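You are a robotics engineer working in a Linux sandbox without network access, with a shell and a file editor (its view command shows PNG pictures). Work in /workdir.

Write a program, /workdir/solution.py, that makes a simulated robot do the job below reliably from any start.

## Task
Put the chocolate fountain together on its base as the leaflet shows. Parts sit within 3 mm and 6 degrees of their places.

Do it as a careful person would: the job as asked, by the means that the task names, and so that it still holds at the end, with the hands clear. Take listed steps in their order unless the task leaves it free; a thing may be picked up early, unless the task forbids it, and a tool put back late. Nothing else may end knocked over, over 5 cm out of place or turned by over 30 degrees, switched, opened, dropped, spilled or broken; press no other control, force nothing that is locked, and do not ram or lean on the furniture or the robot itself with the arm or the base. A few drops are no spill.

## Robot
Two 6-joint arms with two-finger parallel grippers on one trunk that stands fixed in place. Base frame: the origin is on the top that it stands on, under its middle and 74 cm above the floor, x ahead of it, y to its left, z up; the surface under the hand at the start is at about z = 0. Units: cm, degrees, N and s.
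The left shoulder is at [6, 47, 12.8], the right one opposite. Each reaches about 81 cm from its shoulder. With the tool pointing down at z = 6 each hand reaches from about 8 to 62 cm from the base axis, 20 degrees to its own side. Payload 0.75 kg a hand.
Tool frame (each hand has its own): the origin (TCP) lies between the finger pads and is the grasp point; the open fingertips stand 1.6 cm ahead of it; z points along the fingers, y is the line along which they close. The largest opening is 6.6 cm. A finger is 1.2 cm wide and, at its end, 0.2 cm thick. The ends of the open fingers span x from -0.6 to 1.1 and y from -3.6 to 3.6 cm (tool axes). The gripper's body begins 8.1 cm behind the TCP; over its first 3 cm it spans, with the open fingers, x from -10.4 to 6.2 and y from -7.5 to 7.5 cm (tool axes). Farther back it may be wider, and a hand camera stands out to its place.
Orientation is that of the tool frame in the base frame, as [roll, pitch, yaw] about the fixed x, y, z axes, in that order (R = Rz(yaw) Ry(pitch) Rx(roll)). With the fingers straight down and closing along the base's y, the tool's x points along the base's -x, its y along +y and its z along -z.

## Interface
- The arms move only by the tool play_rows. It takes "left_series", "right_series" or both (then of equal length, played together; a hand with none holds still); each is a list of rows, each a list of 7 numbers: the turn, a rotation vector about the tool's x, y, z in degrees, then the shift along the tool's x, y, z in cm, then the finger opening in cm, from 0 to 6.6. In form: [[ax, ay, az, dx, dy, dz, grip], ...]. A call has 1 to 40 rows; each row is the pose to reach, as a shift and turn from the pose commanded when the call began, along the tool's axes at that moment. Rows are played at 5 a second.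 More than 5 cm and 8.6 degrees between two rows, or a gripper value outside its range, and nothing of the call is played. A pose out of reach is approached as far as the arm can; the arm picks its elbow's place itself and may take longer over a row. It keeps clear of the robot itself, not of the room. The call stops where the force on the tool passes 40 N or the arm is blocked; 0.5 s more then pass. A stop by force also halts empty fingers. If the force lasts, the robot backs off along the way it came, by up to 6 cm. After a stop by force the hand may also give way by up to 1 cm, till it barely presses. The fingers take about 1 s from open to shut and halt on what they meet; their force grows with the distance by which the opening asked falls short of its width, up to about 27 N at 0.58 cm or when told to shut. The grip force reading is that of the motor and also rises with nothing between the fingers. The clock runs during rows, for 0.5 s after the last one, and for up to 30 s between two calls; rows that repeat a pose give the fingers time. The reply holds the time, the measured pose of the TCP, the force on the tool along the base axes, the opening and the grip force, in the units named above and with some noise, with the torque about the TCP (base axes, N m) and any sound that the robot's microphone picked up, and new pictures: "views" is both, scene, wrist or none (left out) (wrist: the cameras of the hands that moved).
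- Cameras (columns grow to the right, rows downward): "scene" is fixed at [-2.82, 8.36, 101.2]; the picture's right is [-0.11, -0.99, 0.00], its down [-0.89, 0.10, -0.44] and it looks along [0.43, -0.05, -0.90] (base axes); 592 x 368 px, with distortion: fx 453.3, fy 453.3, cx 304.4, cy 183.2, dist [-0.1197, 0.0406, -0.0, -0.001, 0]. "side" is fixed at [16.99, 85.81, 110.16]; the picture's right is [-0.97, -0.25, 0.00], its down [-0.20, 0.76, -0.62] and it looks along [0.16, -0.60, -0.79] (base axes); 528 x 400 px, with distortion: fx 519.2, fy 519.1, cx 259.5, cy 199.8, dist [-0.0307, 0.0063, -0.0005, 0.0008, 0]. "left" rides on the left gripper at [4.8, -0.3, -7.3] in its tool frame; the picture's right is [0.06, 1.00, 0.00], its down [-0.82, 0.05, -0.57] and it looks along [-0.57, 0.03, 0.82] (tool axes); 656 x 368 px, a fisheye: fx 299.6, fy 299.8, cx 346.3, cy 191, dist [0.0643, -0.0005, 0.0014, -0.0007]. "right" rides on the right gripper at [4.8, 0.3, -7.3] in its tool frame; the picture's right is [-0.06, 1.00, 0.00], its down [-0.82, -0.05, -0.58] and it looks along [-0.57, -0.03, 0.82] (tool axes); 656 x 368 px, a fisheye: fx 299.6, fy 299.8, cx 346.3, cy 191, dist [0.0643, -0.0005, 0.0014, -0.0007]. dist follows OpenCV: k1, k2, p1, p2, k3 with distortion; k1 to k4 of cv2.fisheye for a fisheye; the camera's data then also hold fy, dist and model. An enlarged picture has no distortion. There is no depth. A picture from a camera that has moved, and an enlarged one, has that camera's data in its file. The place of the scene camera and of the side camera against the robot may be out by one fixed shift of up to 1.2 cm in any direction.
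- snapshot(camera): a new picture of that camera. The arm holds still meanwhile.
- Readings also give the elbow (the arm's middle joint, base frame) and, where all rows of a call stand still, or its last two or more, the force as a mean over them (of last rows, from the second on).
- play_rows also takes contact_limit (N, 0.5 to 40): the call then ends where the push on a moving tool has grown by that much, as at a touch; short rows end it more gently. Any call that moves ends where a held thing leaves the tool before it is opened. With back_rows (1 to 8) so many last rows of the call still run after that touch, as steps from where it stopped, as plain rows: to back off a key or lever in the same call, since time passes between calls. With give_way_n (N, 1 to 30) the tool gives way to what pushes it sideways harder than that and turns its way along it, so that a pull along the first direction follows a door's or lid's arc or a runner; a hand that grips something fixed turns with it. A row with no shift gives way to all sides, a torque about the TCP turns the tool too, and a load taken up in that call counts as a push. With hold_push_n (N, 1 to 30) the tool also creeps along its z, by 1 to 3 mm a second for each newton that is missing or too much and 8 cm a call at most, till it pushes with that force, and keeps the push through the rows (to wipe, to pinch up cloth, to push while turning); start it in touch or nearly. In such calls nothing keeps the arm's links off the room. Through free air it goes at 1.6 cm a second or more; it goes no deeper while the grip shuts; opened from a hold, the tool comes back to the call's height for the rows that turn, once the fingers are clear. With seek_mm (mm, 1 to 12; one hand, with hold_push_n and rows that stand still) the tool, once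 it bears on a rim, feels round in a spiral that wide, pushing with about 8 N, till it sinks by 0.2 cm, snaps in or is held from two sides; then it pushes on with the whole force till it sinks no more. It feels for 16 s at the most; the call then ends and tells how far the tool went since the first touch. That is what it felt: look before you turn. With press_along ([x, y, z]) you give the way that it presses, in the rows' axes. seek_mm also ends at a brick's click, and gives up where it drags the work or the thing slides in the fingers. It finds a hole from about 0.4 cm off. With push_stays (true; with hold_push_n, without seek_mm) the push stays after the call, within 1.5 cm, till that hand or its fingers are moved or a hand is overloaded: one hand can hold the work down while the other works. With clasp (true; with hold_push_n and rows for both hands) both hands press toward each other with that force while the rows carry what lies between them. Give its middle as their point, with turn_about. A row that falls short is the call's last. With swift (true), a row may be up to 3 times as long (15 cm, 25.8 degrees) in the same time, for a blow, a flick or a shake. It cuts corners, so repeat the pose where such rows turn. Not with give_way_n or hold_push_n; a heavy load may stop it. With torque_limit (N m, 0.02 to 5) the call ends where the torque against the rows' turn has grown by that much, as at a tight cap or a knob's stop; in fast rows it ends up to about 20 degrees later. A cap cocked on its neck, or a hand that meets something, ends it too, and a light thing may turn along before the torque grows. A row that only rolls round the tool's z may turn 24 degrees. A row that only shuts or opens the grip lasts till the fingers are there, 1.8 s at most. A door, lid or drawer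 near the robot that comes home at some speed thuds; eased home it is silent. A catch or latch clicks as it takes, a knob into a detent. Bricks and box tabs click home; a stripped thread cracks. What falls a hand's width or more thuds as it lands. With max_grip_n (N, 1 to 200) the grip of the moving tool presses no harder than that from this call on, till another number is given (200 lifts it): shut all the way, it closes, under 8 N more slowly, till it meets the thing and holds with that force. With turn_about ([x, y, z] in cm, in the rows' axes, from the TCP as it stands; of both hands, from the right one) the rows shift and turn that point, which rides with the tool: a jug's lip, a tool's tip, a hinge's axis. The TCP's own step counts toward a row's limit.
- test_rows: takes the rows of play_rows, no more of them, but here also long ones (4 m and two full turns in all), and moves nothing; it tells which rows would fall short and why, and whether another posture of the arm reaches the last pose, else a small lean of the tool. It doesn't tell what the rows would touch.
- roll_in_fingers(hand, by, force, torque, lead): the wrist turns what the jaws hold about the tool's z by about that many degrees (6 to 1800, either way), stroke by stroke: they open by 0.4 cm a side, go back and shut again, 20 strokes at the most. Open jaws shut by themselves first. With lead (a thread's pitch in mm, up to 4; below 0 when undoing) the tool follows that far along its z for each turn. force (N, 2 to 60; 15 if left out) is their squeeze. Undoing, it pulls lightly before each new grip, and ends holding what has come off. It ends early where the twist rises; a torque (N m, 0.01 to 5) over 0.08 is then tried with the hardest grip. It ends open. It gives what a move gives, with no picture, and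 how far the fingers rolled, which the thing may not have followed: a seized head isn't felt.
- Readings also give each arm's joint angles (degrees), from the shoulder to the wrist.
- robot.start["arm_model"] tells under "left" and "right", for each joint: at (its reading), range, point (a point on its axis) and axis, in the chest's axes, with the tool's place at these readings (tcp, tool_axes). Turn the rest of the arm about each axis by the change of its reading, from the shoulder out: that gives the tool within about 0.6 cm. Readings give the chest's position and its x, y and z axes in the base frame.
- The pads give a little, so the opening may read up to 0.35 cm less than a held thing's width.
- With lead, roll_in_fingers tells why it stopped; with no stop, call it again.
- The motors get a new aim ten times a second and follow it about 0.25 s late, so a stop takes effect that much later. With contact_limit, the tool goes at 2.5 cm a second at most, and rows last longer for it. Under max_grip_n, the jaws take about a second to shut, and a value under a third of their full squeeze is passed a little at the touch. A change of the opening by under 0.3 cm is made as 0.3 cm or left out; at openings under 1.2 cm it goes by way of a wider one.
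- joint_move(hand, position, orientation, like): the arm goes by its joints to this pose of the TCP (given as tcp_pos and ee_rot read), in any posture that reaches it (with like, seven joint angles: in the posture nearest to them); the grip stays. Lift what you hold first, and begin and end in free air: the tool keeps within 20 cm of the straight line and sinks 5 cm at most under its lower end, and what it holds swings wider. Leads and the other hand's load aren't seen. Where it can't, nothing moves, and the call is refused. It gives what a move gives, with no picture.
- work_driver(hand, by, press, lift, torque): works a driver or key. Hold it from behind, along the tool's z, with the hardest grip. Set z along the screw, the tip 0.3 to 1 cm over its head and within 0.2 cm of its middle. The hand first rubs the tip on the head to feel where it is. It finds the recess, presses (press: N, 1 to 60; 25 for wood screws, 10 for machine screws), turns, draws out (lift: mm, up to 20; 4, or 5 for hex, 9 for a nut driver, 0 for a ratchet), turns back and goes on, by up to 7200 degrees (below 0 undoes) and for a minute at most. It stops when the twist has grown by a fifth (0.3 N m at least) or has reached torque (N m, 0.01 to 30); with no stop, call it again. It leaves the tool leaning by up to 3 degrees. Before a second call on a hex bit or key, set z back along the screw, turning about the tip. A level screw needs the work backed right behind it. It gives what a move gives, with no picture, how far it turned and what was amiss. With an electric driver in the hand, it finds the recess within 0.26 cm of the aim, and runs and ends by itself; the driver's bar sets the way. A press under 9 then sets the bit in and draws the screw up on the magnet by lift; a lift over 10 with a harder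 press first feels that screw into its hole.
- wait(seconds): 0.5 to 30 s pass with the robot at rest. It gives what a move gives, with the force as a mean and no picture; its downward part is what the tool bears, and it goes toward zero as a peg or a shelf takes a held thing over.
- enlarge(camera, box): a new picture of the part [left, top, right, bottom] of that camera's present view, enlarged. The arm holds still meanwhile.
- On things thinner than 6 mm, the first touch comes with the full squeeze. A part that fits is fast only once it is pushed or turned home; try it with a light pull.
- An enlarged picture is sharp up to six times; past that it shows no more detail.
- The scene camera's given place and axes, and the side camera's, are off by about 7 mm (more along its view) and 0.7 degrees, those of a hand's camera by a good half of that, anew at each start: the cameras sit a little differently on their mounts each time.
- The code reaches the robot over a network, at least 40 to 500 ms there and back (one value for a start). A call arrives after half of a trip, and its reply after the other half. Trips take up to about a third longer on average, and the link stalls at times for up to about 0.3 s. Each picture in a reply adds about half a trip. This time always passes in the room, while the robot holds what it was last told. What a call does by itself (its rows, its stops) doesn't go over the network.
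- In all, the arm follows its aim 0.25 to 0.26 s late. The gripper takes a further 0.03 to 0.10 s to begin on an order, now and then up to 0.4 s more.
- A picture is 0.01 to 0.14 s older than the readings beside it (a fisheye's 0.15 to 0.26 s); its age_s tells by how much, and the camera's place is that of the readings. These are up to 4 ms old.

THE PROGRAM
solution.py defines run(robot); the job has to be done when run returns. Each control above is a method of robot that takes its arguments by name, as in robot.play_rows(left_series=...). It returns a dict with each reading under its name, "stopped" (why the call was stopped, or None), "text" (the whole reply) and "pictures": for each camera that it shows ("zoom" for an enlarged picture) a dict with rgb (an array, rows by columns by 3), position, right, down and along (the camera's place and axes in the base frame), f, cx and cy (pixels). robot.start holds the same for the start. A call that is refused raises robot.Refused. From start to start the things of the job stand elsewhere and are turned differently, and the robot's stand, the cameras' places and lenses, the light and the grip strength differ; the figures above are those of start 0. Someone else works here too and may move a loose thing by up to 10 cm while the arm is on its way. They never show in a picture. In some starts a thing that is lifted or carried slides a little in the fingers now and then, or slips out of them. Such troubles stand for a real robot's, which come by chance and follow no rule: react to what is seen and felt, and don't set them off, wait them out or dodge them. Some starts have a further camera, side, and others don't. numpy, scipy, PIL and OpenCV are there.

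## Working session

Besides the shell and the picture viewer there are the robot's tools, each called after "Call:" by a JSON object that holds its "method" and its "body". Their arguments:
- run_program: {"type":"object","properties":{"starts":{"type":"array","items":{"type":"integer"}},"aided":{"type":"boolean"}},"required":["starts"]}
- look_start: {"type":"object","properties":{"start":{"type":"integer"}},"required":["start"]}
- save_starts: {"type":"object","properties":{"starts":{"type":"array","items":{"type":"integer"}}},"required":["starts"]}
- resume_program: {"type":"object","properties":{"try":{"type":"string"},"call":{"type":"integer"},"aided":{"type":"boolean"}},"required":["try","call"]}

Start 0 reads:
clock: 0.0
left_tcp_pos: [34.82, 23.1, 24.31]
left_ee_rot: [179.4, -0.6, 179.8]
left_wrist_force: [0.5, -0.1, 0.0]
left_ft_torque: [0.04, 0.0, -0.02]
left_finger_gap: 6.59
left_finger_force: 0.1
left_joint angles: [39.7, 3.5, 0.0, 82.8, 0.0, 94.5, 39.5]
left_elbow: [11.98, 41.99, 42.39]
right_tcp_pos: [34.21, -8.57, 24.2]
right_ee_rot: [-179.4, -0.7, -179.7]
right_wrist_force: [0.8, 0.2, 0.1]
right_ft_torque: [-0.01, -0.01, 0.01]
right_finger_gap: 6.59
right_finger_force: 0.1
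right_joint angles: [53.6, 26.9, 0.0, 48.9, 0.2, 105.1, 53.3]
right_elbow: [17.19, -31.81, 36.91]
chest position: [-0.0, -0.0, 12.8]
chest axes: [[1.0, -0.0002, 0.0], [0.0002, 1.0, 0.0], [0.0, 0.0, 1.0]]
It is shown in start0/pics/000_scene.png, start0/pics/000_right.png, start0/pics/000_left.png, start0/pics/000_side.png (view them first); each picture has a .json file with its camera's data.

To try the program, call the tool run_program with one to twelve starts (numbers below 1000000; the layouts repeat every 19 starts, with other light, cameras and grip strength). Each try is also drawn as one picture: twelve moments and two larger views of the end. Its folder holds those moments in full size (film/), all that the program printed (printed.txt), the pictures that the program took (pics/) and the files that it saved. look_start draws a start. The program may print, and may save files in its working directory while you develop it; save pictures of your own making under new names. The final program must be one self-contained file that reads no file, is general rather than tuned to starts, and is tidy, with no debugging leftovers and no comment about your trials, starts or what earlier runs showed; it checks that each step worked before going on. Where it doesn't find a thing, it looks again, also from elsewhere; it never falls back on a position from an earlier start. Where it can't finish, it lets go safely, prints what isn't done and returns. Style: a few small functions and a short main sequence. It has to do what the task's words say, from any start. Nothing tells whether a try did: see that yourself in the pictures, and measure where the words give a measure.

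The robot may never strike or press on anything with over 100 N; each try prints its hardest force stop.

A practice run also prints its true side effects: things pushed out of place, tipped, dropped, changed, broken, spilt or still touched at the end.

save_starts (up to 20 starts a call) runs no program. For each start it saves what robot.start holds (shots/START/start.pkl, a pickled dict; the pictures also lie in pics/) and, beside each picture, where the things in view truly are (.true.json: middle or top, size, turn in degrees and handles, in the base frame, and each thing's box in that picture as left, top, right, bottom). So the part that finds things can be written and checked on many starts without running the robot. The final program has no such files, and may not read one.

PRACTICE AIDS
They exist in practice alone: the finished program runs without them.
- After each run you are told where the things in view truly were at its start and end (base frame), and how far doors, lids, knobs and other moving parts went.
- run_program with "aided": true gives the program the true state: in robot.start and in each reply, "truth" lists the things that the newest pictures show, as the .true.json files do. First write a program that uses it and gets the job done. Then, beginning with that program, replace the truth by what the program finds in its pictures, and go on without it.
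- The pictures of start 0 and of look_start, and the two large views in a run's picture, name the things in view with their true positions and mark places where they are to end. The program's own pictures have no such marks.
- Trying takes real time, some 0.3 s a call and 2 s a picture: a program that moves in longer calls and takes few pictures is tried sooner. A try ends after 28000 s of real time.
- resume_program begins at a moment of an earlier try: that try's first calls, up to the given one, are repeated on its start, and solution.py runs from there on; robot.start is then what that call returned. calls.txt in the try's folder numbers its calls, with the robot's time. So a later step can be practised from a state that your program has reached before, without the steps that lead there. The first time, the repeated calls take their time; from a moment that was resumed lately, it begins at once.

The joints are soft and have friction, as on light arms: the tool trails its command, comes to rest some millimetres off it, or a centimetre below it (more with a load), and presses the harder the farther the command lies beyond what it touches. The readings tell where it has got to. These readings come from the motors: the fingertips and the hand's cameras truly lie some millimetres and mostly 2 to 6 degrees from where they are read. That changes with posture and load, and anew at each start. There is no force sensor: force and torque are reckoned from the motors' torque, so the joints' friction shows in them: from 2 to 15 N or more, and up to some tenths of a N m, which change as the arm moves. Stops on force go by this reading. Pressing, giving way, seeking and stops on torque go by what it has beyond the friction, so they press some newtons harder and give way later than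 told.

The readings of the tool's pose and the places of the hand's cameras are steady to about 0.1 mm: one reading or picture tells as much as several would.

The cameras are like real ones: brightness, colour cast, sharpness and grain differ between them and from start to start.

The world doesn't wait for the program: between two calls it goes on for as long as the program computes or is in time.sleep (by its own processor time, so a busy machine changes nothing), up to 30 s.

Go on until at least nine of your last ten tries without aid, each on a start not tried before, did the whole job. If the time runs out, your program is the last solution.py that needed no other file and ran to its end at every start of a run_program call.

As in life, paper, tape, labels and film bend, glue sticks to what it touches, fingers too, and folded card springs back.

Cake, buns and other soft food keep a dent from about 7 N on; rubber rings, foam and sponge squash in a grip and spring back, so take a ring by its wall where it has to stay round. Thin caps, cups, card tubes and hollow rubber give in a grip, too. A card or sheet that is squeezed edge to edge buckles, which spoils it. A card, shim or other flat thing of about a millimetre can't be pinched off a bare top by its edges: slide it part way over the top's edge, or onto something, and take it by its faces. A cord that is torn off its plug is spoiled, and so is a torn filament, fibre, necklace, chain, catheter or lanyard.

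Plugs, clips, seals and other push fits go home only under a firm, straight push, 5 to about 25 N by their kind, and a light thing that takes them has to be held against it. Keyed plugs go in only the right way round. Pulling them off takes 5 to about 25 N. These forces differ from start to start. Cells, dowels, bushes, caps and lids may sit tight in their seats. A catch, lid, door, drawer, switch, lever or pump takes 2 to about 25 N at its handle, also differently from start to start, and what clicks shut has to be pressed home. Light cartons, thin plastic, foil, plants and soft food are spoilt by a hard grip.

```bash
cd /workdir; ls -laR . | head -60; nproc; free -g; python3 -c "import numpy, scipy, cv2, PIL; print(numpy.__version__, scipy.__version__, cv2.__version__, PIL.__version__)"; python3 --version
```

```text
.:
total 16
drwxr-xr-x  4 agent agent 4096 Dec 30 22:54 .
drwxr-xr-x 22 root  root  4096 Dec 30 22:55 ..
drwxr-xr-x  2 agent agent 4096 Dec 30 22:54 pics
drwxr-xr-x  3 agent agent 4096 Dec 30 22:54 start0

./pics:
total 8
drwxr-xr-x 2 agent agent 4096 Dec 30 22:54 .
drwxr-xr-x 4 agent agent 4096 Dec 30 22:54 ..

./start0:
total 12
drwxr-xr-x 3 agent agent 4096 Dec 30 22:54 .
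drwxr-xr-x 4 agent agent 4096 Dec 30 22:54 ..
drwxr-xr-x 2 agent agent 4096 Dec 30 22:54 pics

./start0/pics:
total 1360
drwxr-xr-x 2 agent agent   4096 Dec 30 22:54 .
drwxr-xr-x 3 agent agent   4096 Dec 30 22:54 ..
-rw-r--r-- 1 agent agent    269 Jan  1  1970 000_left.json
-rw-r--r-- 1 agent agent 306152 Jan  1  1970 000_left.png
-rw-r--r-- 1 agent agent    274 Jan  1  1970 000_right.json
-rw-r--r-- 1 agent agent 369741 Jan  1  1970 000_right.png
-rw-r--r-- 1 agent agent    271 Jan  1  1970 000_scene.json
-rw-r--r-- 1 agent agent 330257 Jan  1  1970 000_scene.png
-rw-r--r-- 1 agent agent    274 Jan  1  1970 000_side.json
-rw-r--r-- 1 agent agent 354064 Jan  1  1970 000_side.png
2
               total        used        free      shared  buff/cache   available
Mem:               3           0           3           0           0           3
Swap:              0           0           0
2.3.5 1.16.1 4.12.0 12.3.0
Python 3.13.15
```

View /workdir/start0/pics/000_scene.png

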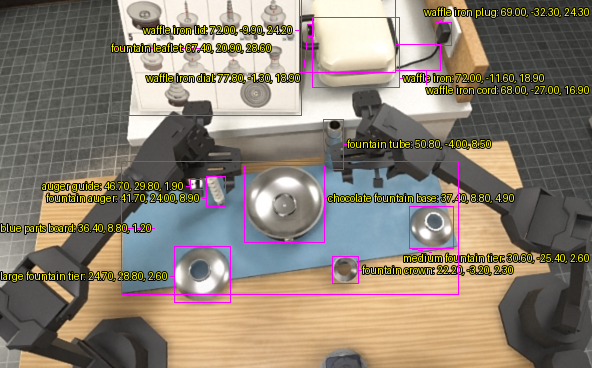

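View /workdir/start0/pics/000_side.png

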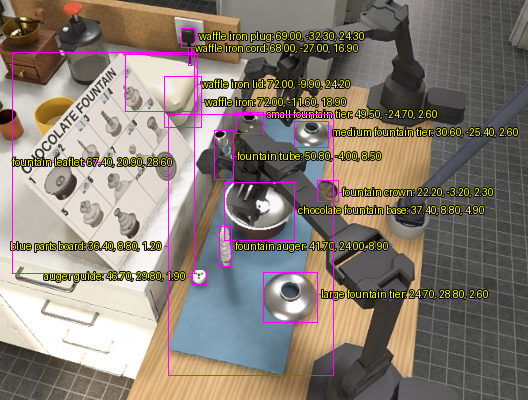

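View /workdir/start0/pics/000_left.png

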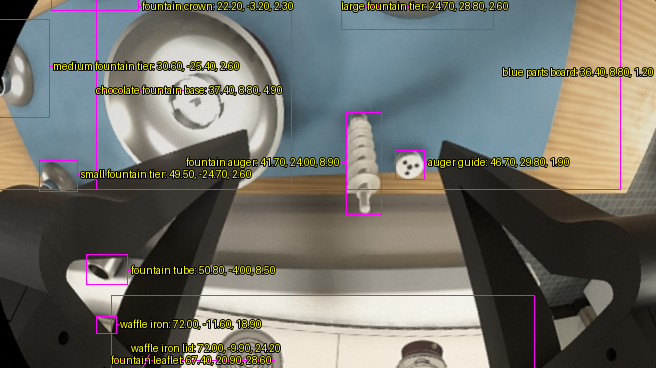

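View /workdir/start0/pics/000_right.png

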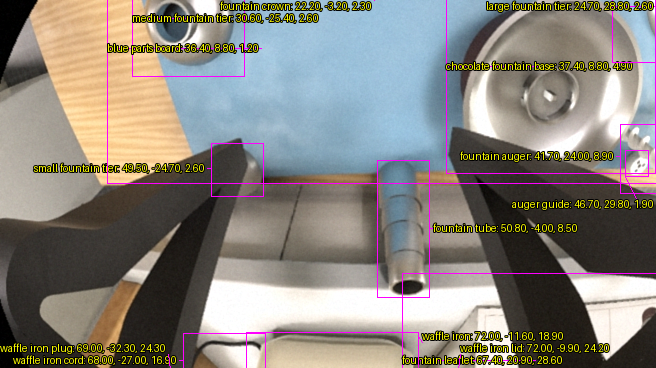

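Call:
{"method": "save_starts", "body": {"starts": [0,1,2,3,4,5,6,7,8,9,10,11,12,13,14,15,16,17,18]}}

```text
shots/0: start.pkl, pics/000_scene.true.json, pics/000_right.true.json, pics/000_left.true.json, pics/000_side.true.json
shots/1: start.pkl, pics/000_scene.true.json, pics/000_right.true.json, pics/000_left.true.json, pics/000_side.true.json
shots/2: start.pkl, pics/000_scene.true.json, pics/000_right.true.json, pics/000_left.true.json, pics/000_side.true.json
shots/3: start.pkl, pics/000_scene.true.json, pics/000_right.true.json, pics/000_left.true.json, pics/000_side.true.json
shots/4: start.pkl, pics/000_scene.true.json, pics/000_right.true.json, pics/000_left.true.json, pics/000_side.true.json
shots/5: start.pkl, pics/000_scene.true.json, pics/000_right.true.json, pics/000_left.true.json, pics/000_side.true.json
shots/6: start.pkl, pics/000_scene.true.json, pics/000_right.true.json, pics/000_left.true.json, pics/000_side.true.json
shots/7: start.pkl, pics/000_scene.true.json, pics/000_right.true.json, pics/000_left.true.json, pics/000_side.true.json
shots/8: start.pkl, pics/000_scene.true.json, pics/000_right.true.json, pics/000_left.true.json, pics/000_side.true.json
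shots/9: start.pkl, pics/000_scene.true.json, pics/000_right.true.json, pics/000_left.true.json, pics/000_side.true.json
shots/10: start.pkl, pics/000_scene.true.json, pics/000_right.true.json, pics/000_left.true.json, pics/000_side.true.json
shots/11: start.pkl, pics/000_scene.true.json, pics/000_right.true.json, pics/000_left.true.json, pics/000_side.true.json
shots/12: start.pkl, pics/000_scene.true.json, pics/000_right.true.json, pics/000_left.true.json, pics/000_side.true.json
shots/13: start.pkl, pics/000_scene.true.json, pics/000_right.true.json, pics/000_left.true.json, pics/000_side.true.json
shots/14: start.pkl, pics/000_scene.true.json, pics/000_right.true.json, pics/000_left.true.json, pics/000_side.true.json
shots/15: start.pkl, pics/000_scene.true.json, pics/000_right.true.json, pics/000_left.true.json, pics/000_side.true.json
shots/16: start.pkl, pics/000_scene.true.json, pics/000_right.true.json, pics/000_left.true.json, pics/000_side.true.json
shots/17: start.pkl, pics/000_scene.true.json, pics/000_right.true.json, pics/000_left.true.json, pics/000_side.true.json
shots/18: start.pkl, pics/000_scene.true.json, pics/000_right.true.json, pics/000_left.true.json, pics/000_side.true.json
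```

```bash
cd /workdir; cat start0/pics/*.json
```

```text
{"position": [30.14, 22.71, 31.65], "right": [-0.056, 0.9984, 0.0108], "down": [0.8232, 0.04, 0.5662], "along": [0.5649, 0.0405, -0.8241], "f": 299.6, "cx": 346.3, "cy": 191.0, "fy": 299.8, "dist": [0.0643, -0.0005, 0.0014, -0.0007], "model": "fisheye", "age_s": 0.254}{"position": [29.56, -8.27, 31.58], "right": [0.0542, 0.9985, -0.0122], "down": [0.8241, -0.0379, 0.5651], "along": [0.5638, -0.0406, -0.8249], "f": 299.6, "cx": 346.3, "cy": 191.0, "fy": 299.8, "dist": [0.0643, -0.0005, 0.0014, -0.0007], "model": "fisheye", "age_s": 0.228}{"position": [-2.82, 8.36, 101.2], "right": [-0.1106, -0.9939, 0.0], "down": [-0.8943, 0.0995, -0.4362], "along": [0.4335, -0.0482, -0.8999], "f": 453.3, "cx": 304.4, "cy": 183.2, "fy": 453.3, "dist": [-0.1197, 0.0406, -0.0, -0.001, 0], "model": "radial", "age_s": 0.096}{"position": [16.99, 85.81, 110.16], "right": [-0.9674, -0.2532, 0.0], "down": [-0.1995, 0.7621, -0.616], "along": [0.156, -0.5959, -0.7877], "f": 519.2, "cx": 259.5, "cy": 199.8, "fy": 519.1, "dist": [-0.0307, 0.0063, -0.0005, 0.0008, 0], "model": "radial", "age_s": 0.106}
```

```bash
cd /workdir; ls shots/0 shots/0/pics; cat shots/0/pics/000_scene.true.json; echo; python3 -c "
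import pickle
s=pickle.load(open('shots/0/start.pkl','rb'))
for k,v in s.items():
    if k=='pictures':
        for c,p in v.items(): print(c,{a:(b.shape if a=='rgb' else b) for a,b in p.items()})
    else: print(k,':',v)
"
```

```text
shots/0:
pics
start.pkl

shots/0/pics:
000_left.json
000_left.png
000_left.true.json
000_right.json
000_right.png
000_right.true.json
000_scene.json
000_scene.png
000_scene.true.json
000_side.json
000_side.png
000_side.true.json
{"time_s": 0.0, "things": [{"name": "chocolate fountain base", "centre": [37.4, 8.8, 4.9], "size": [17.6, 17.6, 7.7], "yaw": -88.0, "tilt": 0, "foot_top_z": [1.0, 8.7], "box": [244, 165, 324, 242]}, {"name": "fountain auger", "centre": [41.7, 24.0, 8.9], "size": [2.4, 2.4, 15.8], "yaw": -88.0, "tilt": 0, "foot_top_z": [1.0, 16.8], "box": [206, 176, 225, 206]}, {"name": "fountain tube", "centre": [50.8, -4.0, 8.5], "size": [4.6, 4.6, 15.0], "yaw": 89.0, "tilt": 5, "foot_top_z": [0.8, 16.1], "box": [323, 119, 343, 169]}, {"name": "large fountain tier", "centre": [24.7, 28.8, 2.6], "size": [12.8, 12.8, 3.1], "yaw": 11.0, "tilt": 0, "foot_top_z": [1.0, 4.1], "box": [174, 246, 230, 302]}, {"name": "medium fountain tier", "centre": [30.6, -25.4, 2.6], "size": [10.4, 10.4, 3.1], "yaw": -175.0, "tilt": 0, "foot_top_z": [1.0, 4.1], "box": [409, 206, 453, 248]}, {"name": "small fountain tier", "centre": [49.5, -24.7, 2.6], "size": [8.0, 8.0, 3.1], "yaw": 162.0, "tilt": 0, "foot_top_z": [1.0, 4.1]}, {"name": "auger guide", "centre": [46.7, 29.8, 1.9], "size": [3.2, 3.2, 1.8], "yaw": -135.0, "tilt": 0, "foot_top_z": [1.0, 2.8], "box": [190, 179, 203, 189]}, {"name": "fountain crown", "centre": [22.2, -3.2, 2.3], "size": [5.8, 5.8, 3.5], "yaw": 143.0, "tilt": 19, "foot_top_z": [-0.7, 5.3], "box": [332, 256, 358, 283]}, {"name":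 "blue parts board", "centre": [36.4, 8.8, 1.2], "size": [78.0, 26.0, 2.3], "yaw": -88.0, "tilt": 0, "foot_top_z": [0.0, 2.3], "box": [121, 161, 458, 294]}, {"name": "fountain leaflet", "centre": [67.4, 20.9, 28.6], "size": [37.0, 19.3, 26.5], "yaw": -97.0, "tilt": 0, "foot_top_z": [15.3, 41.8], "box": [111, -18, 301, 115]}, {"name": "waffle iron lid", "centre": [72.0, -9.9, 24.2], "handles": [[72.0, 2.0, 24.1]], "moves": "turns", "axis": [1.0, 0.0, 0.0], "pivot": [72.0, -19.8, 22.3], "now": -0.0, "shut_open": [0.0, 100.0], "box": [299, -8, 395, 72]}, {"name": "waffle iron", "centre": [72.0, -11.6, 18.9], "size": [21.6, 18.9, 7.2], "yaw": 180.0, "tilt": 0, "foot_top_z": [15.3, 22.5], "box": [312, 17, 399, 87]}, {"name": "waffle iron cord", "centre": [68.0, -27.0, 16.9], "corners": [[69.1, -31.2, 17.7], [66.0, -20.2, 17.3], [66.0, -20.2, 17.3], [68.9, -31.3, 19.8]], "top_z": 21.3, "box": [395, 44, 440, 70]}, {"name": "waffle iron plug", "centre": [69.0, -32.3, 24.3], "size": [3.6, 4.0, 4.3], "yaw": 180.0, "tilt": 90, "foot_top_z": [22.3, 26.3], "box": [435, 22, 451, 45]}, {"name": "waffle iron dial", "centre": [77.8, -1.3, 18.9], "handles": [[77.8, -1.2, 18.9]], "moves": "turns", "axis": [0.0, -1.0, 0.0], "pivot": [77.8, -2.0, 18.9], "now": 0.0, "shut_open": [0.0, 90.0], "box": [307, 24, 313, 36]}]}
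stopped : None
text : clock: 0.0
left_tcp_pos: [34.82, 23.1, 24.31]
left_ee_rot: [179.4, -0.6, 179.8]
left_wrist_force: [0.5, -0.1, 0.0]
left_ft_torque: [0.04, 0.0, -0.02]
left_finger_gap: 6.59
left_finger_force: 0.1
left_joint angles: [39.7, 3.5, 0.0, 82.8, 0.0, 94.5, 39.5]
left_elbow: [11.98, 41.99, 42.39]
right_tcp_pos: [34.21, -8.57, 24.2]
right_ee_rot: [-179.4, -0.7, -179.7]
right_wrist_force: [0.8, 0.2, 0.1]
right_ft_torque: [-0.01, -0.01, 0.01]
right_finger_gap: 6.59
right_finger_force: 0.1
right_joint angles: [53.6, 26.9, 0.0, 48.9, 0.2, 105.1, 53.3]
right_elbow: [17.19, -31.81, 36.91]
chest position: [-0.0, -0.0, 12.8]
chest axes: [[1.0, -0.0002, 0.0], [0.0002, 1.0, 0.0], [0.0, 0.0, 1.0]]
clock : 0.0
left_tcp_pos : [34.82, 23.1, 24.31]
left_ee_rot : [179.4, -0.6, 179.8]
left_wrist_force : [0.5, -0.1, 0.0]
left_ft_torque : [0.04, 0.0, -0.02]
left_finger_gap : 6.59
left_finger_force : 0.1
left_joint angles : [39.7, 3.5, 0.0, 82.8, 0.0, 94.5, 39.5]
left_elbow : [11.98, 41.99, 42.39]
right_tcp_pos : [34.21, -8.57, 24.2]
right_ee_rot : [-179.4, -0.7, -179.7]
right_wrist_force : [0.8, 0.2, 0.1]
right_ft_torque : [-0.01, -0.01, 0.01]
right_finger_gap : 6.59
right_finger_force : 0.1
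right_joint angles : [53.6, 26.9, 0.0, 48.9, 0.2, 105.1, 53.3]
right_elbow : [17.19, -31.81, 36.91]
chest position : [-0.0, -0.0, 12.8]
chest axes : [[1.0, -0.0002, 0.0], [0.0002, 1.0, 0.0], [0.0, 0.0, 1.0]]
scene {'position': array([ -2.82,   8.36, 101.2 ]), 'right': array([-0.1106, -0.9939,  0.    ]), 'down': array([-0.8943,  0.0995, -0.4362]), 'along': array([ 0.4335, -0.0482, -0.8999]), 'f': 453.3, 'cx': 304.4, 'cy': 183.2, 'fy': 453.3, 'dist': array([-0.1197,  0.0406, -0.    , -0.001 ,  0.    ]), 'model': 'radial', 'age_s': 0.096, 'rgb': (368, 592, 3)}
right {'position': array([29.56, -8.27, 31.58]), 'right': array([ 0.0542,  0.9985, -0.0122]), 'down': array([ 0.8241, -0.0379,  0.5651]), 'along': array([ 0.5638, -0.0406, -0.8249]), 'f': 299.6, 'cx': 346.3, 'cy': 191.0, 'fy': 299.8, 'dist': array([ 0.0643, -0.0005,  0.0014, -0.0007]), 'model': 'fisheye', 'age_s': 0.228, 'rgb': (368, 656, 3)}
left {'position': array([30.14, 22.71, 31.65]), 'right': array([-0.056 ,  0.9984,  0.0108]), 'down': array([0.8232, 0.04  , 0.5662]), 'along': array([ 0.5649,  0.0405, -0.8241]), 'f': 299.6, 'cx': 346.3, 'cy': 191.0, 'fy': 299.8, 'dist': array([ 0.0643, -0.0005,  0.0014, -0.0007]), 'model': 'fisheye', 'age_s': 0.254, 'rgb': (368, 656, 3)}
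side {'position': array([ 16.99,  85.81, 110.16]), 'right': array([-0.9674, -0.2532,  0.    ]), 'down': array([-0.1995,  0.7621, -0.616 ]), 'along': array([ 0.156 , -0.5959, -0.7877]), 'f': 519.2, 'cx': 259.5, 'cy': 199.8, 'fy': 519.1, 'dist': array([-0.0307,  0.0063, -0.0005,  0.0008,  0.    ]), 'model': 'radial', 'age_s': 0.106, 'rgb': (400, 528, 3)}
arm_model : {'left': {'at': [39.7, 3.55, 0.0, 82.8, -0.02, 94.55, 39.46], 'range': [[-175.0, 175.0], [-104.0, 70.0], [0.0, 0.0], [2.0, 178.0], [-175.0, 175.0], [-105.0, 126.0], [-175.0, 175.0]], 'point': [[6.0, 47.0, -4.8], [6.0, 47.0, 0.0], [6.0, 47.0, 0.0], [12.0, 42.02, 29.58], [27.36, 29.27, 30.85], [35.03, 22.89, 31.49], [34.91, 23.0, 21.01]], 'axis': [[0.0, 0.0, -1.0], [0.6388, 0.7693, 0.0], [0.0, 0.0, 0.0], [0.6388, 0.7693, 0.0], [-0.7678, 0.6375, -0.0637], [0.6388, 0.7694, 0.0004], [0.0118, -0.0103, 0.9999]], 'slides': [False, False, False, False, False, False, False], 'tcp': [34.81, 23.1, 11.52], 'tool_axes': [[-0.9999, 0.0033, 0.011], [0.0035, 0.9999, 0.0102], [-0.011, 0.0103, -0.9999]]}, 'right': {'at': [53.65, 26.93, 0.0, 48.93, 0.21, 105.1, 53.33], 'range': [[-175.0, 175.0], [-104.0, 70.0], [0.0, 0.0], [2.0, 178.0], [-175.0, 175.0], [-105.0, 126.0], [-175.0, 175.0]], 'point': [[6.0, -47.0, -4.8], [6.0, -47.0, 0.0], [6.0, -47.0, 0.0], [17.2, -31.78, 24.05], [28.69, -16.16, 28.94], [34.44, -8.35, 31.39], [34.31, -8.47, 20.91]], 'axis': [[0.0, 0.0, 1.0], [-0.8054, 0.5927, 0.0], [0.0, 0.0, 0.0], [-0.8054, 0.5927, 0.0], [0.5747, 0.781, 0.2444], [-0.8059, 0.592, 0.0036], [-0.0128, -0.0112, -0.9999]], 'slides': [False, False, False, False, False, False, False], 'tcp': [34.19, -8.58, 11.41], 'tool_axes': [[-0.9999, -0.0057, 0.012], [-0.0058, 0.9999, -0.0112], [-0.012, -0.0112, -0.9999]]}}
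```

```bash
cd /workdir; mkdir -p dev view; cat > dev/lay.py <<'E'
import json,glob,pickle
for s in range(19):
    th={}
    for f in glob.glob(f'shots/{s}/pics/*.true.json'):
        for t in json.load(open(f))['things']: th[t['name']]=t
    st=pickle.load(open(f'shots/{s}/start.pkl','rb'))
    print('== ',s, st['left_tcp_pos'], st['right_tcp_pos'], st['chest position'], list(st['pictures']), st['pictures']['scene']['position'])
    for n,t in th.items():
        if 'size' in t and 'waffle' not in n: print('   ',n.ljust(26),t['centre'],t['size'],t['yaw'],t['tilt'],t['foot_top_z'])
    print('   others',[n for n,t in th.items() if 'size' not in t or 'waffle' in n])
E
python3 dev/lay.py
```

```text
==  0 [34.82, 23.1, 24.31] [34.21, -8.57, 24.2] [-0.0, -0.0, 12.8] ['scene', 'right', 'left', 'side'] [ -2.82   8.36 101.2 ]
    chocolate fountain base    [37.4, 8.8, 4.9] [17.6, 17.6, 7.7] -88.0 0 [1.0, 8.7]
    fountain auger             [41.7, 24.0, 8.9] [2.4, 2.4, 15.8] -88.0 0 [1.0, 16.8]
    fountain tube              [50.8, -4.0, 8.5] [4.6, 4.6, 15.0] 89.0 5 [0.8, 16.1]
    large fountain tier        [24.7, 28.8, 2.6] [12.8, 12.8, 3.1] 11.0 0 [1.0, 4.1]
    medium fountain tier       [30.6, -25.4, 2.6] [10.4, 10.4, 3.1] -175.0 0 [1.0, 4.1]
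    small fountain tier        [49.5, -24.7, 2.6] [8.0, 8.0, 3.1] 162.0 0 [1.0, 4.1]
    auger guide                [46.7, 29.8, 1.9] [3.2, 3.2, 1.8] -135.0 0 [1.0, 2.8]
    fountain crown             [22.2, -3.2, 2.3] [5.8, 5.8, 3.5] 143.0 19 [-0.7, 5.3]
    blue parts board           [36.4, 8.8, 1.2] [78.0, 26.0, 2.3] -88.0 0 [0.0, 2.3]
    fountain leaflet           [67.4, 20.9, 28.6] [37.0, 19.3, 26.5] -97.0 0 [15.3, 41.8]
   others ['waffle iron lid', 'waffle iron', 'waffle iron cord', 'waffle iron plug', 'waffle iron dial']
==  1 [30.58, 17.74, 24.43] [34.39, -8.07, 24.27] [-0.0, 0.0, 12.78] ['scene', 'right', 'left', 'side'] [ 14.4   35.45 101.52]
    chocolate fountain base    [31.1, 10.5, 4.9] [17.6, 17.6, 7.7] 91.0 0 [1.0, 8.7]
    fountain auger             [42.6, 23.9, 8.9] [2.4, 2.4, 15.8] -90.0 0 [1.0, 16.8]
    fountain tube              [45.8, 3.7, 8.5] [4.6, 4.6, 15.0] -176.0 0 [1.0, 16.0]
    large fountain tier        [40.5, 38.8, 2.6] [12.8, 12.8, 3.1] 25.0 0 [1.0, 4.1]
    medium fountain tier       [29.4, -25.4, 2.6] [10.4, 10.4, 3.1] 79.0 0 [1.0, 4.1]
    small fountain tier        [43.5, -17.1, 2.6] [8.0, 8.0, 3.1] 90.0 0 [1.0, 4.1]
    auger guide                [34.6, 26.5, 1.9] [3.2, 3.2, 1.8] 21.0 0 [1.0, 2.8]
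    fountain crown             [26.9, -6.9, 2.8] [5.8, 5.8, 3.5] -105.0 0 [1.0, 4.5]
    blue parts board           [36.5, 8.9, 1.2] [78.0, 26.0, 2.3] -90.0 0 [0.0, 2.3]
    fountain leaflet           [67.3, 20.2, 28.6] [37.0, 19.3, 26.5] -86.0 0 [15.3, 41.8]
   others ['waffle iron lid', 'waffle iron', 'waffle iron cord', 'waffle iron plug']
==  2 [30.41, 18.01, 28.5] [33.3, -11.69, 24.23] [0.01, 0.0, 12.81] ['scene', 'right', 'left', 'side'] [  3.71  -7.22 102.31]
    chocolate fountain base    [34.5, 9.9, 4.9] [17.6, 17.6, 7.7] -88.0 0 [1.0, 8.7]
    fountain auger             [39.0, 25.0, 8.9] [2.4, 2.4, 15.8] -88.0 0 [1.0, 16.8]
    fountain tube              [41.6, -5.7, 8.5] [4.6, 4.6, 15.0] 105.0 0 [1.0, 16.0]
    large fountain tier        [40.5, 37.0, 2.6] [12.8, 12.8, 3.1] -15.0 0 [1.0, 4.1]
    medium fountain tier       [28.8, -18.3, 2.6] [10.4, 10.4, 3.1] -88.0 0 [1.0, 4.1]
    small fountain tier        [46.2, -23.1, 2.6] [8.0, 8.0, 3.1] -22.0 0 [1.0, 4.1]
    auger guide                [33.3, 23.3, 1.9] [3.2, 3.2, 1.8] -120.0 0 [1.0, 2.8]
    fountain crown             [22.8, 25.9, 2.8] [5.8, 5.8, 3.5] 27.0 0 [1.0, 4.5]
    blue parts board           [33.5, 9.8, 1.2] [78.0, 26.0, 2.3] -88.0 0 [0.0, 2.3]
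    fountain leaflet           [67.2, 19.4, 28.6] [37.0, 19.3, 26.5] -84.0 0 [15.3, 41.8]
   others ['waffle iron cord', 'waffle iron lid', 'waffle iron', 'waffle iron plug']
==  3 [34.22, 23.94, 24.33] [28.33, -5.7, 27.73] [-0.01, 0.0, 12.78] ['scene', 'right', 'left', 'side'] [ 22.67   8.5  112.59]
    chocolate fountain base    [37.4, 6.4, 4.9] [17.6, 17.6, 7.7] -91.0 0 [1.0, 8.7]
    fountain auger             [42.5, 21.4, 8.9] [2.4, 2.4, 15.8] -91.0 0 [1.0, 16.8]
    fountain tube              [50.6, 21.5, 8.4] [4.6, 4.6, 15.0] 172.0 7 [0.7, 16.2]
    large fountain tier        [30.0, 43.1, 2.6] [12.8, 12.8, 3.1] -110.0 0 [1.0, 4.1]
    medium fountain tier       [29.5, -30.0, 2.6] [10.4, 10.4, 3.1] 65.0 0 [1.0, 4.1]
    small fountain tier        [43.1, -31.2, 2.6] [8.0, 8.0, 3.1] 69.0 0 [1.0, 4.1]
    auger guide                [32.4, 23.9, 1.9] [3.2, 3.2, 1.8] -177.0 0 [1.0, 2.8]
    fountain crown             [30.7, -8.5, 2.8] [5.8, 5.8, 3.5] -91.0 0 [1.0, 4.5]
    blue parts board           [36.4, 6.4, 1.2] [78.0, 26.0, 2.3] -91.0 0 [0.0, 2.3]
    fountain leaflet           [65.8, 22.3, 28.6] [37.0, 19.3, 26.5] -83.0 0 [15.3, 41.8]
   others ['waffle iron lid']
==  4 [26.83, 10.65, 28.99] [32.57, -13.63, 24.26] [-0.01, 0.02, 12.8] ['scene', 'right', 'left', 'side'] [ 64.16 -14.09 100.86]
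    chocolate fountain base    [36.6, 4.5, 4.9] [17.6, 17.6, 7.7] -93.0 0 [1.0, 8.7]
    fountain auger             [42.4, 19.2, 8.9] [2.4, 2.4, 15.8] -93.0 0 [1.0, 16.8]
    fountain tube              [41.6, -16.1, 8.5] [4.6, 4.6, 15.0] 156.0 0 [1.0, 16.0]
    large fountain tier        [22.5, 25.6, 2.4] [12.8, 12.8, 3.1] -16.0 8 [-0.2, 5.0]
    medium fountain tier       [28.7, -23.1, 2.6] [10.4, 10.4, 3.1] -93.0 0 [1.0, 4.1]
    small fountain tier        [41.4, -28.9, 2.6] [8.0, 8.0, 3.1] 143.0 0 [1.0, 4.1]
    auger guide                [36.5, 22.3, 1.9] [3.2, 3.2, 1.8] -177.0 0 [1.0, 2.8]
    fountain crown             [26.0, -10.5, 2.8] [5.8, 5.8, 3.5] 108.0 0 [1.0, 4.5]
    blue parts board           [35.6, 4.6, 1.2] [78.0, 26.0, 2.3] -93.0 0 [0.0, 2.3]
    fountain leaflet           [66.8, 16.4, 28.6] [37.0, 19.3, 26.5] -98.0 0 [15.3, 41.8]
    soups book                 [59.7, -31.4, -4.2] [2.8, 13.0, 19.5] 0.0 0 [-14.0, 5.5]
   others ['waffle iron lid', 'waffle iron', 'waffle iron cord', 'waffle iron plug']
==  5 [30.45, 17.93, 24.31] [27.94, -7.1, 27.98] [0.01, -0.0, 12.8] ['scene', 'right', 'left', 'side'] [ 59.08 -25.54 135.81]
    chocolate fountain base    [37.5, 9.0, 4.9] [17.6, 17.6, 7.7] -90.0 0 [1.0, 8.7]
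    fountain auger             [42.5, 24.0, 8.9] [2.4, 2.4, 15.8] -90.0 0 [1.0, 16.8]
    fountain tube              [41.3, -9.3, 8.5] [4.6, 4.6, 15.0] 39.0 0 [1.0, 16.0]
    large fountain tier        [23.2, 27.2, 2.5] [12.8, 12.8, 3.1] 97.0 9 [-0.1, 5.2]
    medium fountain tier       [29.5, -21.5, 2.6] [10.4, 10.4, 3.1] -47.0 0 [1.0, 4.1]
    small fountain tier        [47.2, -20.6, 2.6] [8.0, 8.0, 3.1] 97.0 0 [1.0, 4.1]
    auger guide                [50.9, 26.1, 1.1] [3.2, 3.2, 1.8] -66.0 9 [-0.1, 2.3]
    fountain crown             [29.1, -9.7, 2.8] [5.8, 5.8, 3.5] -175.0 0 [1.0, 4.5]
    blue parts board           [36.5, 9.0, 1.2] [78.0, 26.0, 2.3] -90.0 0 [0.0, 2.3]
    fountain leaflet           [64.5, 22.0, 28.6] [37.0, 19.3, 26.5] -95.0 0 [15.3, 41.8]
   others ['waffle iron lid']
==  6 [32.73, 13.22, 27.52] [34.34, -8.15, 24.3] [-0.01, 0.01, 12.79] ['scene', 'right', 'left', 'side'] [ 12.55  20.33 108.76]
    chocolate fountain base    [34.6, 6.1, 4.9] [17.6, 17.6, 7.7] -17.0 0 [1.0, 8.7]
    fountain auger             [37.5, 24.0, 8.9] [2.4, 2.4, 15.8] -90.0 0 [1.0, 16.8]
    fountain tube              [35.5, -10.9, 8.5] [4.6, 4.6, 15.0] 69.0 0 [1.0, 16.0]
    large fountain tier        [26.3, 39.8, 2.6] [12.8, 12.8, 3.1] -147.0 0 [1.0, 4.1]
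    medium fountain tier       [23.6, -17.9, 2.6] [10.4, 10.4, 3.1] 17.0 0 [1.0, 4.1]
    small fountain tier        [40.1, -23.5, 2.6] [8.0, 8.0, 3.1] 45.0 0 [1.0, 4.1]
    auger guide                [41.9, 29.8, 1.9] [3.2, 3.2, 1.8] -143.0 0 [1.0, 2.8]
    fountain crown             [17.1, -1.5, 2.3] [5.8, 5.8, 3.5] 144.0 21 [-0.8, 5.5]
    blue parts board           [31.5, 9.0, 1.2] [78.0, 26.0, 2.3] -90.0 0 [0.0, 2.3]
    fountain leaflet           [61.0, 19.3, 28.6] [37.0, 19.3, 26.5] -86.0 0 [15.3, 41.8]
   others ['waffle iron lid', 'waffle iron', 'waffle iron cord', 'waffle iron plug']
==  7 [32.19, 14.39, 24.38] [33.8, -10.13, 24.31] [0.0, -0.01, 12.8] ['scene', 'right', 'left', 'side'] [  3.58  17.82 141.35]
    chocolate fountain base    [35.2, 9.7, 4.9] [17.6, 17.6, 7.7] 100.0 0 [1.0, 8.7]
    fountain auger             [43.1, 22.9, 8.9] [2.4, 2.4, 15.8] -91.0 0 [1.0, 16.8]
    fountain tube              [50.8, -5.5, 8.4] [4.6, 4.6, 15.0] -41.0 5 [0.7, 16.2]
    large fountain tier        [35.9, 38.9, 2.6] [12.8, 12.8, 3.1] 6.0 0 [1.0, 4.1]
    medium fountain tier       [28.9, -25.9, 2.6] [10.4, 10.4, 3.1] -24.0 0 [1.0, 4.1]
    small fountain tier        [43.8, -27.2, 2.6] [8.0, 8.0, 3.1] 28.0 0 [1.0, 4.1]
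    auger guide                [49.0, 28.9, 1.9] [3.2, 3.2, 1.8] -141.0 0 [1.0, 2.8]
    fountain crown             [26.9, -10.1, 2.8] [5.8, 5.8, 3.5] -165.0 0 [1.0, 4.5]
    blue parts board           [36.9, 8.0, 1.2] [78.0, 26.0, 2.3] -91.0 0 [0.0, 2.3]
    fountain leaflet           [65.4, 20.8, 28.6] [37.0, 19.3, 26.5] -96.0 0 [15.3, 41.8]
    bread at home book         [65.6, -26.6, -3.5] [2.8, 13.0, 21.0] 0.0 0 [-14.0, 7.0]
   others ['waffle iron lid', 'waffle iron cord', 'waffle iron', 'waffle iron plug']
==  8 [28.18, 6.28, 27.14] [29.6, -19.29, 26.73] [-0.01, 0.0, 12.82] ['scene', 'right', 'left', 'side'] [ 67.65 -21.89 133.13]
    chocolate fountain base    [36.0, 0.0, 4.9] [17.6, 17.6, 7.7] -88.0 0 [1.0, 8.7]
    fountain auger             [40.4, 15.2, 8.9] [2.4, 2.4, 15.8] -88.0 0 [1.0, 16.8]
    fountain tube              [47.1, -15.9, 8.5] [4.6, 4.6, 15.0] 136.0 0 [1.0, 16.0]
    large fountain tier        [38.7, 29.4, 2.6] [12.8, 12.8, 3.1] -137.0 0 [1.0, 4.1]
    medium fountain tier       [30.3, -30.8, 2.6] [10.4, 10.4, 3.1] 172.0 0 [1.0, 4.1]
    small fountain tier        [42.3, -26.4, 2.6] [8.0, 8.0, 3.1] 78.0 0 [1.0, 4.1]
    auger guide                [33.2, 15.1, 1.9] [3.2, 3.2, 1.8] -110.0 0 [1.0, 2.8]
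    fountain crown             [25.6, -17.0, 2.8] [5.8, 5.8, 3.5] -172.0 0 [1.0, 4.5]
    blue parts board           [35.0, 0.0, 1.2] [78.0, 26.0, 2.3] -88.0 0 [0.0, 2.3]
    fountain leaflet           [63.4, 18.6, 28.6] [37.0, 19.3, 26.5] -92.0 0 [15.3, 41.8]
   others ['waffle iron cord', 'waffle iron lid', 'waffle iron plug', 'waffle iron']
==  9 [33.24, 11.65, 24.31] [32.55, -13.65, 24.34] [-0.01, 0.01, 12.81] ['scene', 'right', 'left', 'side'] [ 60.57   9.13 102.14]
    chocolate fountain base    [40.2, 5.5, 4.9] [17.6, 17.6, 7.7] -176.0 0 [1.0, 8.7]
    fountain auger             [41.9, 23.8, 8.9] [2.4, 2.4, 15.8] -90.0 0 [1.0, 16.8]
    fountain tube              [46.1, -8.4, 8.5] [4.6, 4.6, 15.0] 115.0 0 [1.0, 16.0]
    large fountain tier        [33.5, 43.6, 2.6] [12.8, 12.8, 3.1] 8.0 0 [1.0, 4.1]
    medium fountain tier       [30.5, -19.2, 2.6] [10.4, 10.4, 3.1] -90.0 0 [1.0, 4.1]
    small fountain tier        [44.7, -18.1, 2.6] [8.0, 8.0, 3.1] -161.0 0 [1.0, 4.1]
    auger guide                [35.9, 18.2, 1.9] [3.2, 3.2, 1.8] 125.0 0 [1.0, 2.8]
    fountain crown             [25.0, -8.0, 2.8] [5.8, 5.8, 3.5] 107.0 0 [1.0, 4.5]
    blue parts board           [36.0, 8.8, 1.2] [78.0, 26.0, 2.3] -90.0 0 [0.0, 2.3]
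    fountain leaflet           [67.3, 18.9, 28.6] [37.0, 19.3, 26.5] -87.0 0 [15.3, 41.8]
    soups book                 [59.7, -26.4, -4.2] [2.8, 13.0, 19.5] 0.0 0 [-14.0, 5.5]
   others ['waffle iron cord', 'waffle iron lid', 'waffle iron', 'waffle iron plug']
==  10 [33.54, 10.68, 24.17] [30.2, -18.34, 24.34] [-0.01, 0.0, 12.8] ['scene', 'right', 'left', 'side'] [ 54.55 -12.75 138.79]
    chocolate fountain base    [37.5, 7.7, 4.9] [17.6, 17.6, 7.7] -90.0 0 [1.0, 8.7]
    fountain auger             [42.6, 22.7, 8.9] [2.4, 2.4, 15.8] -90.0 0 [1.0, 16.8]
    fountain tube              [44.0, -13.4, 8.5] [4.6, 4.6, 15.0] -53.0 0 [1.0, 16.0]
    large fountain tier        [28.0, 38.8, 2.6] [12.8, 12.8, 3.1] -114.0 0 [1.0, 4.1]
    medium fountain tier       [29.6, -22.9, 2.6] [10.4, 10.4, 3.1] -73.0 0 [1.0, 4.1]
    small fountain tier        [41.5, -27.0, 2.6] [8.0, 8.0, 3.1] -90.0 0 [1.0, 4.1]
    auger guide                [50.7, 8.5, 1.4] [3.2, 3.2, 1.8] -81.0 31 [-0.4, 3.1]
    fountain crown             [21.7, -6.6, 2.3] [5.8, 5.8, 3.5] -124.0 18 [-0.6, 5.2]
    blue parts board           [36.5, 7.7, 1.2] [78.0, 26.0, 2.3] -90.0 0 [0.0, 2.3]
    fountain leaflet           [64.6, 23.5, 28.6] [37.0, 19.3, 26.5] -85.0 0 [15.3, 41.8]
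   others ['waffle iron cord', 'waffle iron plug', 'waffle iron lid', 'waffle iron']
==  11 [31.55, 15.78, 24.33] [31.83, -15.08, 24.39] [0.02, 0.01, 12.79] ['scene', 'right', 'left', 'side'] [ 33.27  11.59 110.27]
    chocolate fountain base    [29.6, 6.0, 4.9] [17.6, 17.6, 7.7] -79.0 0 [1.0, 8.7]
    fountain auger             [37.8, 20.5, 8.9] [2.4, 2.4, 15.8] -91.0 0 [1.0, 16.8]
    fountain tube              [33.9, -10.6, 8.5] [4.6, 4.6, 15.0] -118.0 0 [1.0, 16.0]
    large fountain tier        [19.0, 33.9, 2.6] [12.8, 12.8, 3.1] -167.0 0 [1.0, 4.1]
    medium fountain tier       [25.6, -28.1, 2.6] [10.4, 10.4, 3.1] -96.0 0 [1.0, 4.1]
    small fountain tier        [42.7, -32.2, 2.3] [8.0, 8.0, 3.1] -59.0 12 [-0.2, 4.8]
    auger guide                [46.0, 25.3, 1.4] [3.2, 3.2, 1.8] -75.0 31 [-0.4, 3.1]
    fountain crown             [26.0, -9.4, 2.8] [5.8, 5.8, 3.5] -91.0 0 [1.0, 4.5]
    blue parts board           [31.6, 5.5, 1.2] [78.0, 26.0, 2.3] -91.0 0 [0.0, 2.3]
    fountain leaflet           [61.9, 16.2, 28.6] [37.0, 19.3, 26.5] -89.0 0 [15.3, 41.8]
   others ['waffle iron lid', 'waffle iron', 'waffle iron cord', 'waffle iron plug', 'waffle iron dial']
==  12 [30.11, 18.6, 29.99] [33.61, -10.87, 24.22] [0.01, -0.03, 12.81] ['scene', 'right', 'left', 'side'] [ -2.95   5.81 102.24]
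    chocolate fountain base    [35.3, 14.2, 4.9] [17.6, 17.6, 7.7] -87.0 0 [1.0, 8.7]
    fountain auger             [39.5, 29.5, 8.9] [2.4, 2.4, 15.8] -87.0 0 [1.0, 16.8]
    fountain tube              [43.6, -4.0, 8.5] [4.6, 4.6, 15.0] 90.0 0 [1.0, 16.0]
    large fountain tier        [33.3, 39.6, 2.6] [12.8, 12.8, 3.1] -16.0 0 [1.0, 4.1]
    medium fountain tier       [29.6, -19.7, 2.6] [10.4, 10.4, 3.1] 87.0 0 [1.0, 4.1]
    small fountain tier        [45.2, -22.0, 2.6] [8.0, 8.0, 3.1] 64.0 0 [1.0, 4.1]
    auger guide                [34.7, 27.3, 1.9] [3.2, 3.2, 1.8] 22.0 0 [1.0, 2.8]
    fountain crown             [29.1, -6.6, 2.8] [5.8, 5.8, 3.5] -93.0 0 [1.0, 4.5]
    blue parts board           [34.3, 14.2, 1.2] [78.0, 26.0, 2.3] -87.0 0 [0.0, 2.3]
    fountain leaflet           [66.3, 19.9, 28.6] [37.0, 19.3, 26.5] -90.0 0 [15.3, 41.8]
   others ['waffle iron lid', 'waffle iron cord', 'waffle iron', 'waffle iron plug']
==  13 [32.91, 12.67, 24.25] [30.9, -17.08, 24.37] [-0.0, 0.01, 12.82] ['scene', 'right', 'left', 'side'] [ -8.12  -1.37 101.77]
    chocolate fountain base    [31.2, 5.2, 4.9] [17.6, 17.6, 7.7] -89.0 0 [1.0, 8.7]
    fountain auger             [36.0, 20.2, 8.9] [2.4, 2.4, 15.8] -89.0 0 [1.0, 16.8]
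    fountain tube              [37.7, -12.1, 8.5] [4.6, 4.6, 15.0] -165.0 0 [1.0, 16.0]
    large fountain tier        [35.2, 34.9, 2.6] [12.8, 12.8, 3.1] -148.0 0 [1.0, 4.1]
    medium fountain tier       [24.5, -20.1, 2.6] [10.4, 10.4, 3.1] 172.0 0 [1.0, 4.1]
    small fountain tier        [40.1, -26.4, 2.6] [8.0, 8.0, 3.1] -14.0 0 [1.0, 4.1]
    auger guide                [42.2, 19.3, 1.9] [3.2, 3.2, 1.8] -52.0 0 [1.0, 2.8]
    fountain crown             [24.9, -9.9, 2.8] [5.8, 5.8, 3.5] -89.0 0 [1.0, 4.5]
    blue parts board           [30.2, 5.2, 1.2] [78.0, 26.0, 2.3] -89.0 0 [0.0, 2.3]
    fountain leaflet           [60.1, 21.0, 28.6] [37.0, 19.3, 26.5] -86.0 0 [15.3, 41.8]
   others ['waffle iron cord', 'waffle iron plug', 'waffle iron lid', 'waffle iron', 'waffle iron dial']
==  14 [28.64, 3.48, 24.16] [33.82, -24.45, 24.34] [0.01, -0.02, 12.78] ['scene', 'right', 'left', 'side'] [ 43.87  20.17 104.64]
    chocolate fountain base    [33.2, 0.6, 4.9] [17.6, 17.6, 7.7] -89.0 0 [1.0, 8.7]
    fountain auger             [38.0, 15.7, 8.9] [2.4, 2.4, 15.8] -89.0 0 [1.0, 16.8]
    fountain tube              [28.1, -16.7, 8.5] [4.6, 4.6, 15.0] -120.0 0 [1.0, 16.0]
    large fountain tier        [20.3, 32.0, 2.6] [12.8, 12.8, 3.1] 130.0 0 [1.0, 4.1]
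    medium fountain tier       [25.1, -32.5, 2.6] [10.4, 10.4, 3.1] 173.0 0 [1.0, 4.1]
    small fountain tier        [37.7, -27.5, 2.6] [8.0, 8.0, 3.1] -89.0 0 [1.0, 4.1]
    auger guide                [32.7, 19.2, 1.9] [3.2, 3.2, 1.8] 166.0 0 [1.0, 2.8]
    fountain crown             [19.5, -14.1, 2.8] [5.8, 5.8, 3.5] -142.0 0 [1.0, 4.5]
    blue parts board           [32.2, 0.6, 1.2] [78.0, 26.0, 2.3] -89.0 0 [0.0, 2.3]
    fountain leaflet           [60.5, 17.2, 28.6] [37.0, 19.3, 26.5] -86.0 0 [15.3, 41.8]
   others ['waffle iron cord', 'waffle iron plug', 'waffle iron lid', 'waffle iron', 'waffle iron dial']
==  15 [32.77, 13.13, 27.08] [32.21, -14.3, 24.35] [0.01, -0.01, 12.79] ['scene', 'right', 'left', 'side'] [  1.93  10.03 105.07]
    chocolate fountain base    [37.8, 4.7, 4.9] [17.6, 17.6, 7.7] -173.0 0 [1.0, 8.7]
    fountain auger             [36.6, 18.5, 8.9] [2.4, 2.4, 15.8] -89.0 0 [1.0, 16.8]
    fountain tube              [45.4, -15.9, 8.4] [4.6, 4.6, 15.0] -131.0 8 [0.5, 16.3]
    large fountain tier        [32.6, 36.7, 2.6] [12.8, 12.8, 3.1] -81.0 0 [1.0, 4.1]
    medium fountain tier       [25.6, -24.6, 2.6] [10.4, 10.4, 3.1] -89.0 0 [1.0, 4.1]
    small fountain tier        [40.8, -27.0, 2.6] [8.0, 8.0, 3.1] 3.0 0 [1.0, 4.1]
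    auger guide                [38.5, 23.6, 1.9] [3.2, 3.2, 1.8] 141.0 0 [1.0, 2.8]
    fountain crown             [20.2, -11.5, 2.8] [5.8, 5.8, 3.5] -19.0 0 [1.0, 4.5]
    fountain leaflet           [60.0, 15.3, 28.6] [37.0, 19.3, 26.5] -96.0 0 [15.3, 41.8]
    blue parts board           [30.8, 3.5, 1.2] [78.0, 26.0, 2.3] -89.0 0 [0.0, 2.3]
   others ['waffle iron lid', 'waffle iron', 'waffle iron cord', 'waffle iron plug', 'waffle iron dial']
==  16 [30.71, 17.46, 24.33] [31.73, -15.32, 24.23] [0.0, 0.01, 12.81] ['scene', 'right', 'left', 'side'] [ 20.69  10.94 109.14]
    chocolate fountain base    [37.2, 8.2, 4.9] [17.6, 17.6, 7.7] -92.0 0 [1.0, 8.7]
    fountain auger             [42.7, 23.1, 8.9] [2.4, 2.4, 15.8] -92.0 0 [1.0, 16.8]
    fountain tube              [36.6, -6.4, 8.5] [4.6, 4.6, 15.0] 144.0 0 [1.0, 16.0]
    large fountain tier        [42.2, 40.0, 2.6] [12.8, 12.8, 3.1] 114.0 0 [1.0, 4.1]
    medium fountain tier       [28.5, -26.8, 2.6] [10.4, 10.4, 3.1] 117.0 0 [1.0, 4.1]
    small fountain tier        [43.3, -16.6, 2.6] [8.0, 8.0, 3.1] -169.0 0 [1.0, 4.1]
    auger guide                [31.2, 23.5, 1.9] [3.2, 3.2, 1.8] -92.0 0 [1.0, 2.8]
    fountain crown             [44.6, -29.9, 2.8] [5.8, 5.8, 3.5] -90.0 0 [1.0, 4.5]
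    blue parts board           [36.2, 8.3, 1.2] [78.0, 26.0, 2.3] -92.0 0 [0.0, 2.3]
    fountain leaflet           [67.4, 20.4, 28.6] [37.0, 19.3, 26.5] -92.0 0 [15.3, 41.8]
    bread at home book         [65.6, -26.6, -3.5] [2.8, 13.0, 21.0] 0.0 0 [-14.0, 7.0]
   others ['waffle iron cord', 'waffle iron plug', 'waffle iron lid', 'waffle iron']
==  17 [33.13, 12.21, 26.66] [30.03, -18.67, 27.73] [0.0, 0.01, 12.82] ['scene', 'right', 'left', 'side'] [ 50.48   5.86 104.99]
    chocolate fountain base    [34.2, 4.5, 4.9] [17.6, 17.6, 7.7] 14.0 0 [1.0, 8.7]
    fountain auger             [41.1, 19.3, 8.9] [2.4, 2.4, 15.8] -88.0 0 [1.0, 16.8]
    fountain tube              [36.8, -11.1, 8.5] [4.6, 4.6, 15.0] 87.0 0 [1.0, 16.0]
    large fountain tier        [25.1, 33.1, 2.6] [12.8, 12.8, 3.1] -47.0 0 [1.0, 4.1]
    medium fountain tier       [30.2, -26.1, 2.6] [10.4, 10.4, 3.1] 53.0 0 [1.0, 4.1]
    small fountain tier        [46.3, -21.6, 2.6] [8.0, 8.0, 3.1] 17.0 0 [1.0, 4.1]
    auger guide                [33.7, 18.9, 1.9] [3.2, 3.2, 1.8] -31.0 0 [1.0, 2.8]
    fountain crown             [26.9, -12.4, 2.8] [5.8, 5.8, 3.5] 5.0 0 [1.0, 4.5]
    blue parts board           [35.5, 4.1, 1.2] [78.0, 26.0, 2.3] -88.0 0 [0.0, 2.3]
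    fountain leaflet           [64.7, 22.5, 28.6] [37.0, 19.3, 26.5] -93.0 0 [15.3, 41.8]
   others ['waffle iron cord', 'waffle iron plug', 'waffle iron lid', 'waffle iron']
==  18 [35.1, 22.64, 24.44] [27.13, -9.88, 29.34] [-0.01, 0.0, 12.81] ['scene', 'right', 'left', 'side'] [ 55.72   0.8  138.12]
    chocolate fountain base    [31.7, 8.1, 4.9] [17.6, 17.6, 7.7] -110.0 0 [1.0, 8.7]
    fountain auger             [41.1, 22.5, 8.9] [2.4, 2.4, 15.8] -89.0 0 [1.0, 16.8]
    fountain tube              [47.5, 3.2, 8.5] [4.6, 4.6, 15.0] 78.0 0 [1.0, 16.0]
    large fountain tier        [44.2, 32.0, 2.6] [12.8, 12.8, 3.1] -173.0 0 [1.0, 4.1]
    medium fountain tier       [30.0, -20.6, 2.6] [10.4, 10.4, 3.1] -89.0 0 [1.0, 4.1]
    small fountain tier        [46.8, -17.7, 2.6] [8.0, 8.0, 3.1] -121.0 0 [1.0, 4.1]
    auger guide                [48.0, 16.1, 1.9] [3.2, 3.2, 1.8] 176.0 0 [1.0, 2.8]
    fountain crown             [29.9, -7.6, 2.8] [5.8, 5.8, 3.5] -89.0 0 [1.0, 4.5]
    blue parts board           [35.2, 7.4, 1.2] [78.0, 26.0, 2.3] -89.0 0 [0.0, 2.3]
    fountain leaflet           [68.0, 21.2, 28.6] [37.0, 19.3, 26.5] -91.0 0 [15.3, 41.8]
   others []
```

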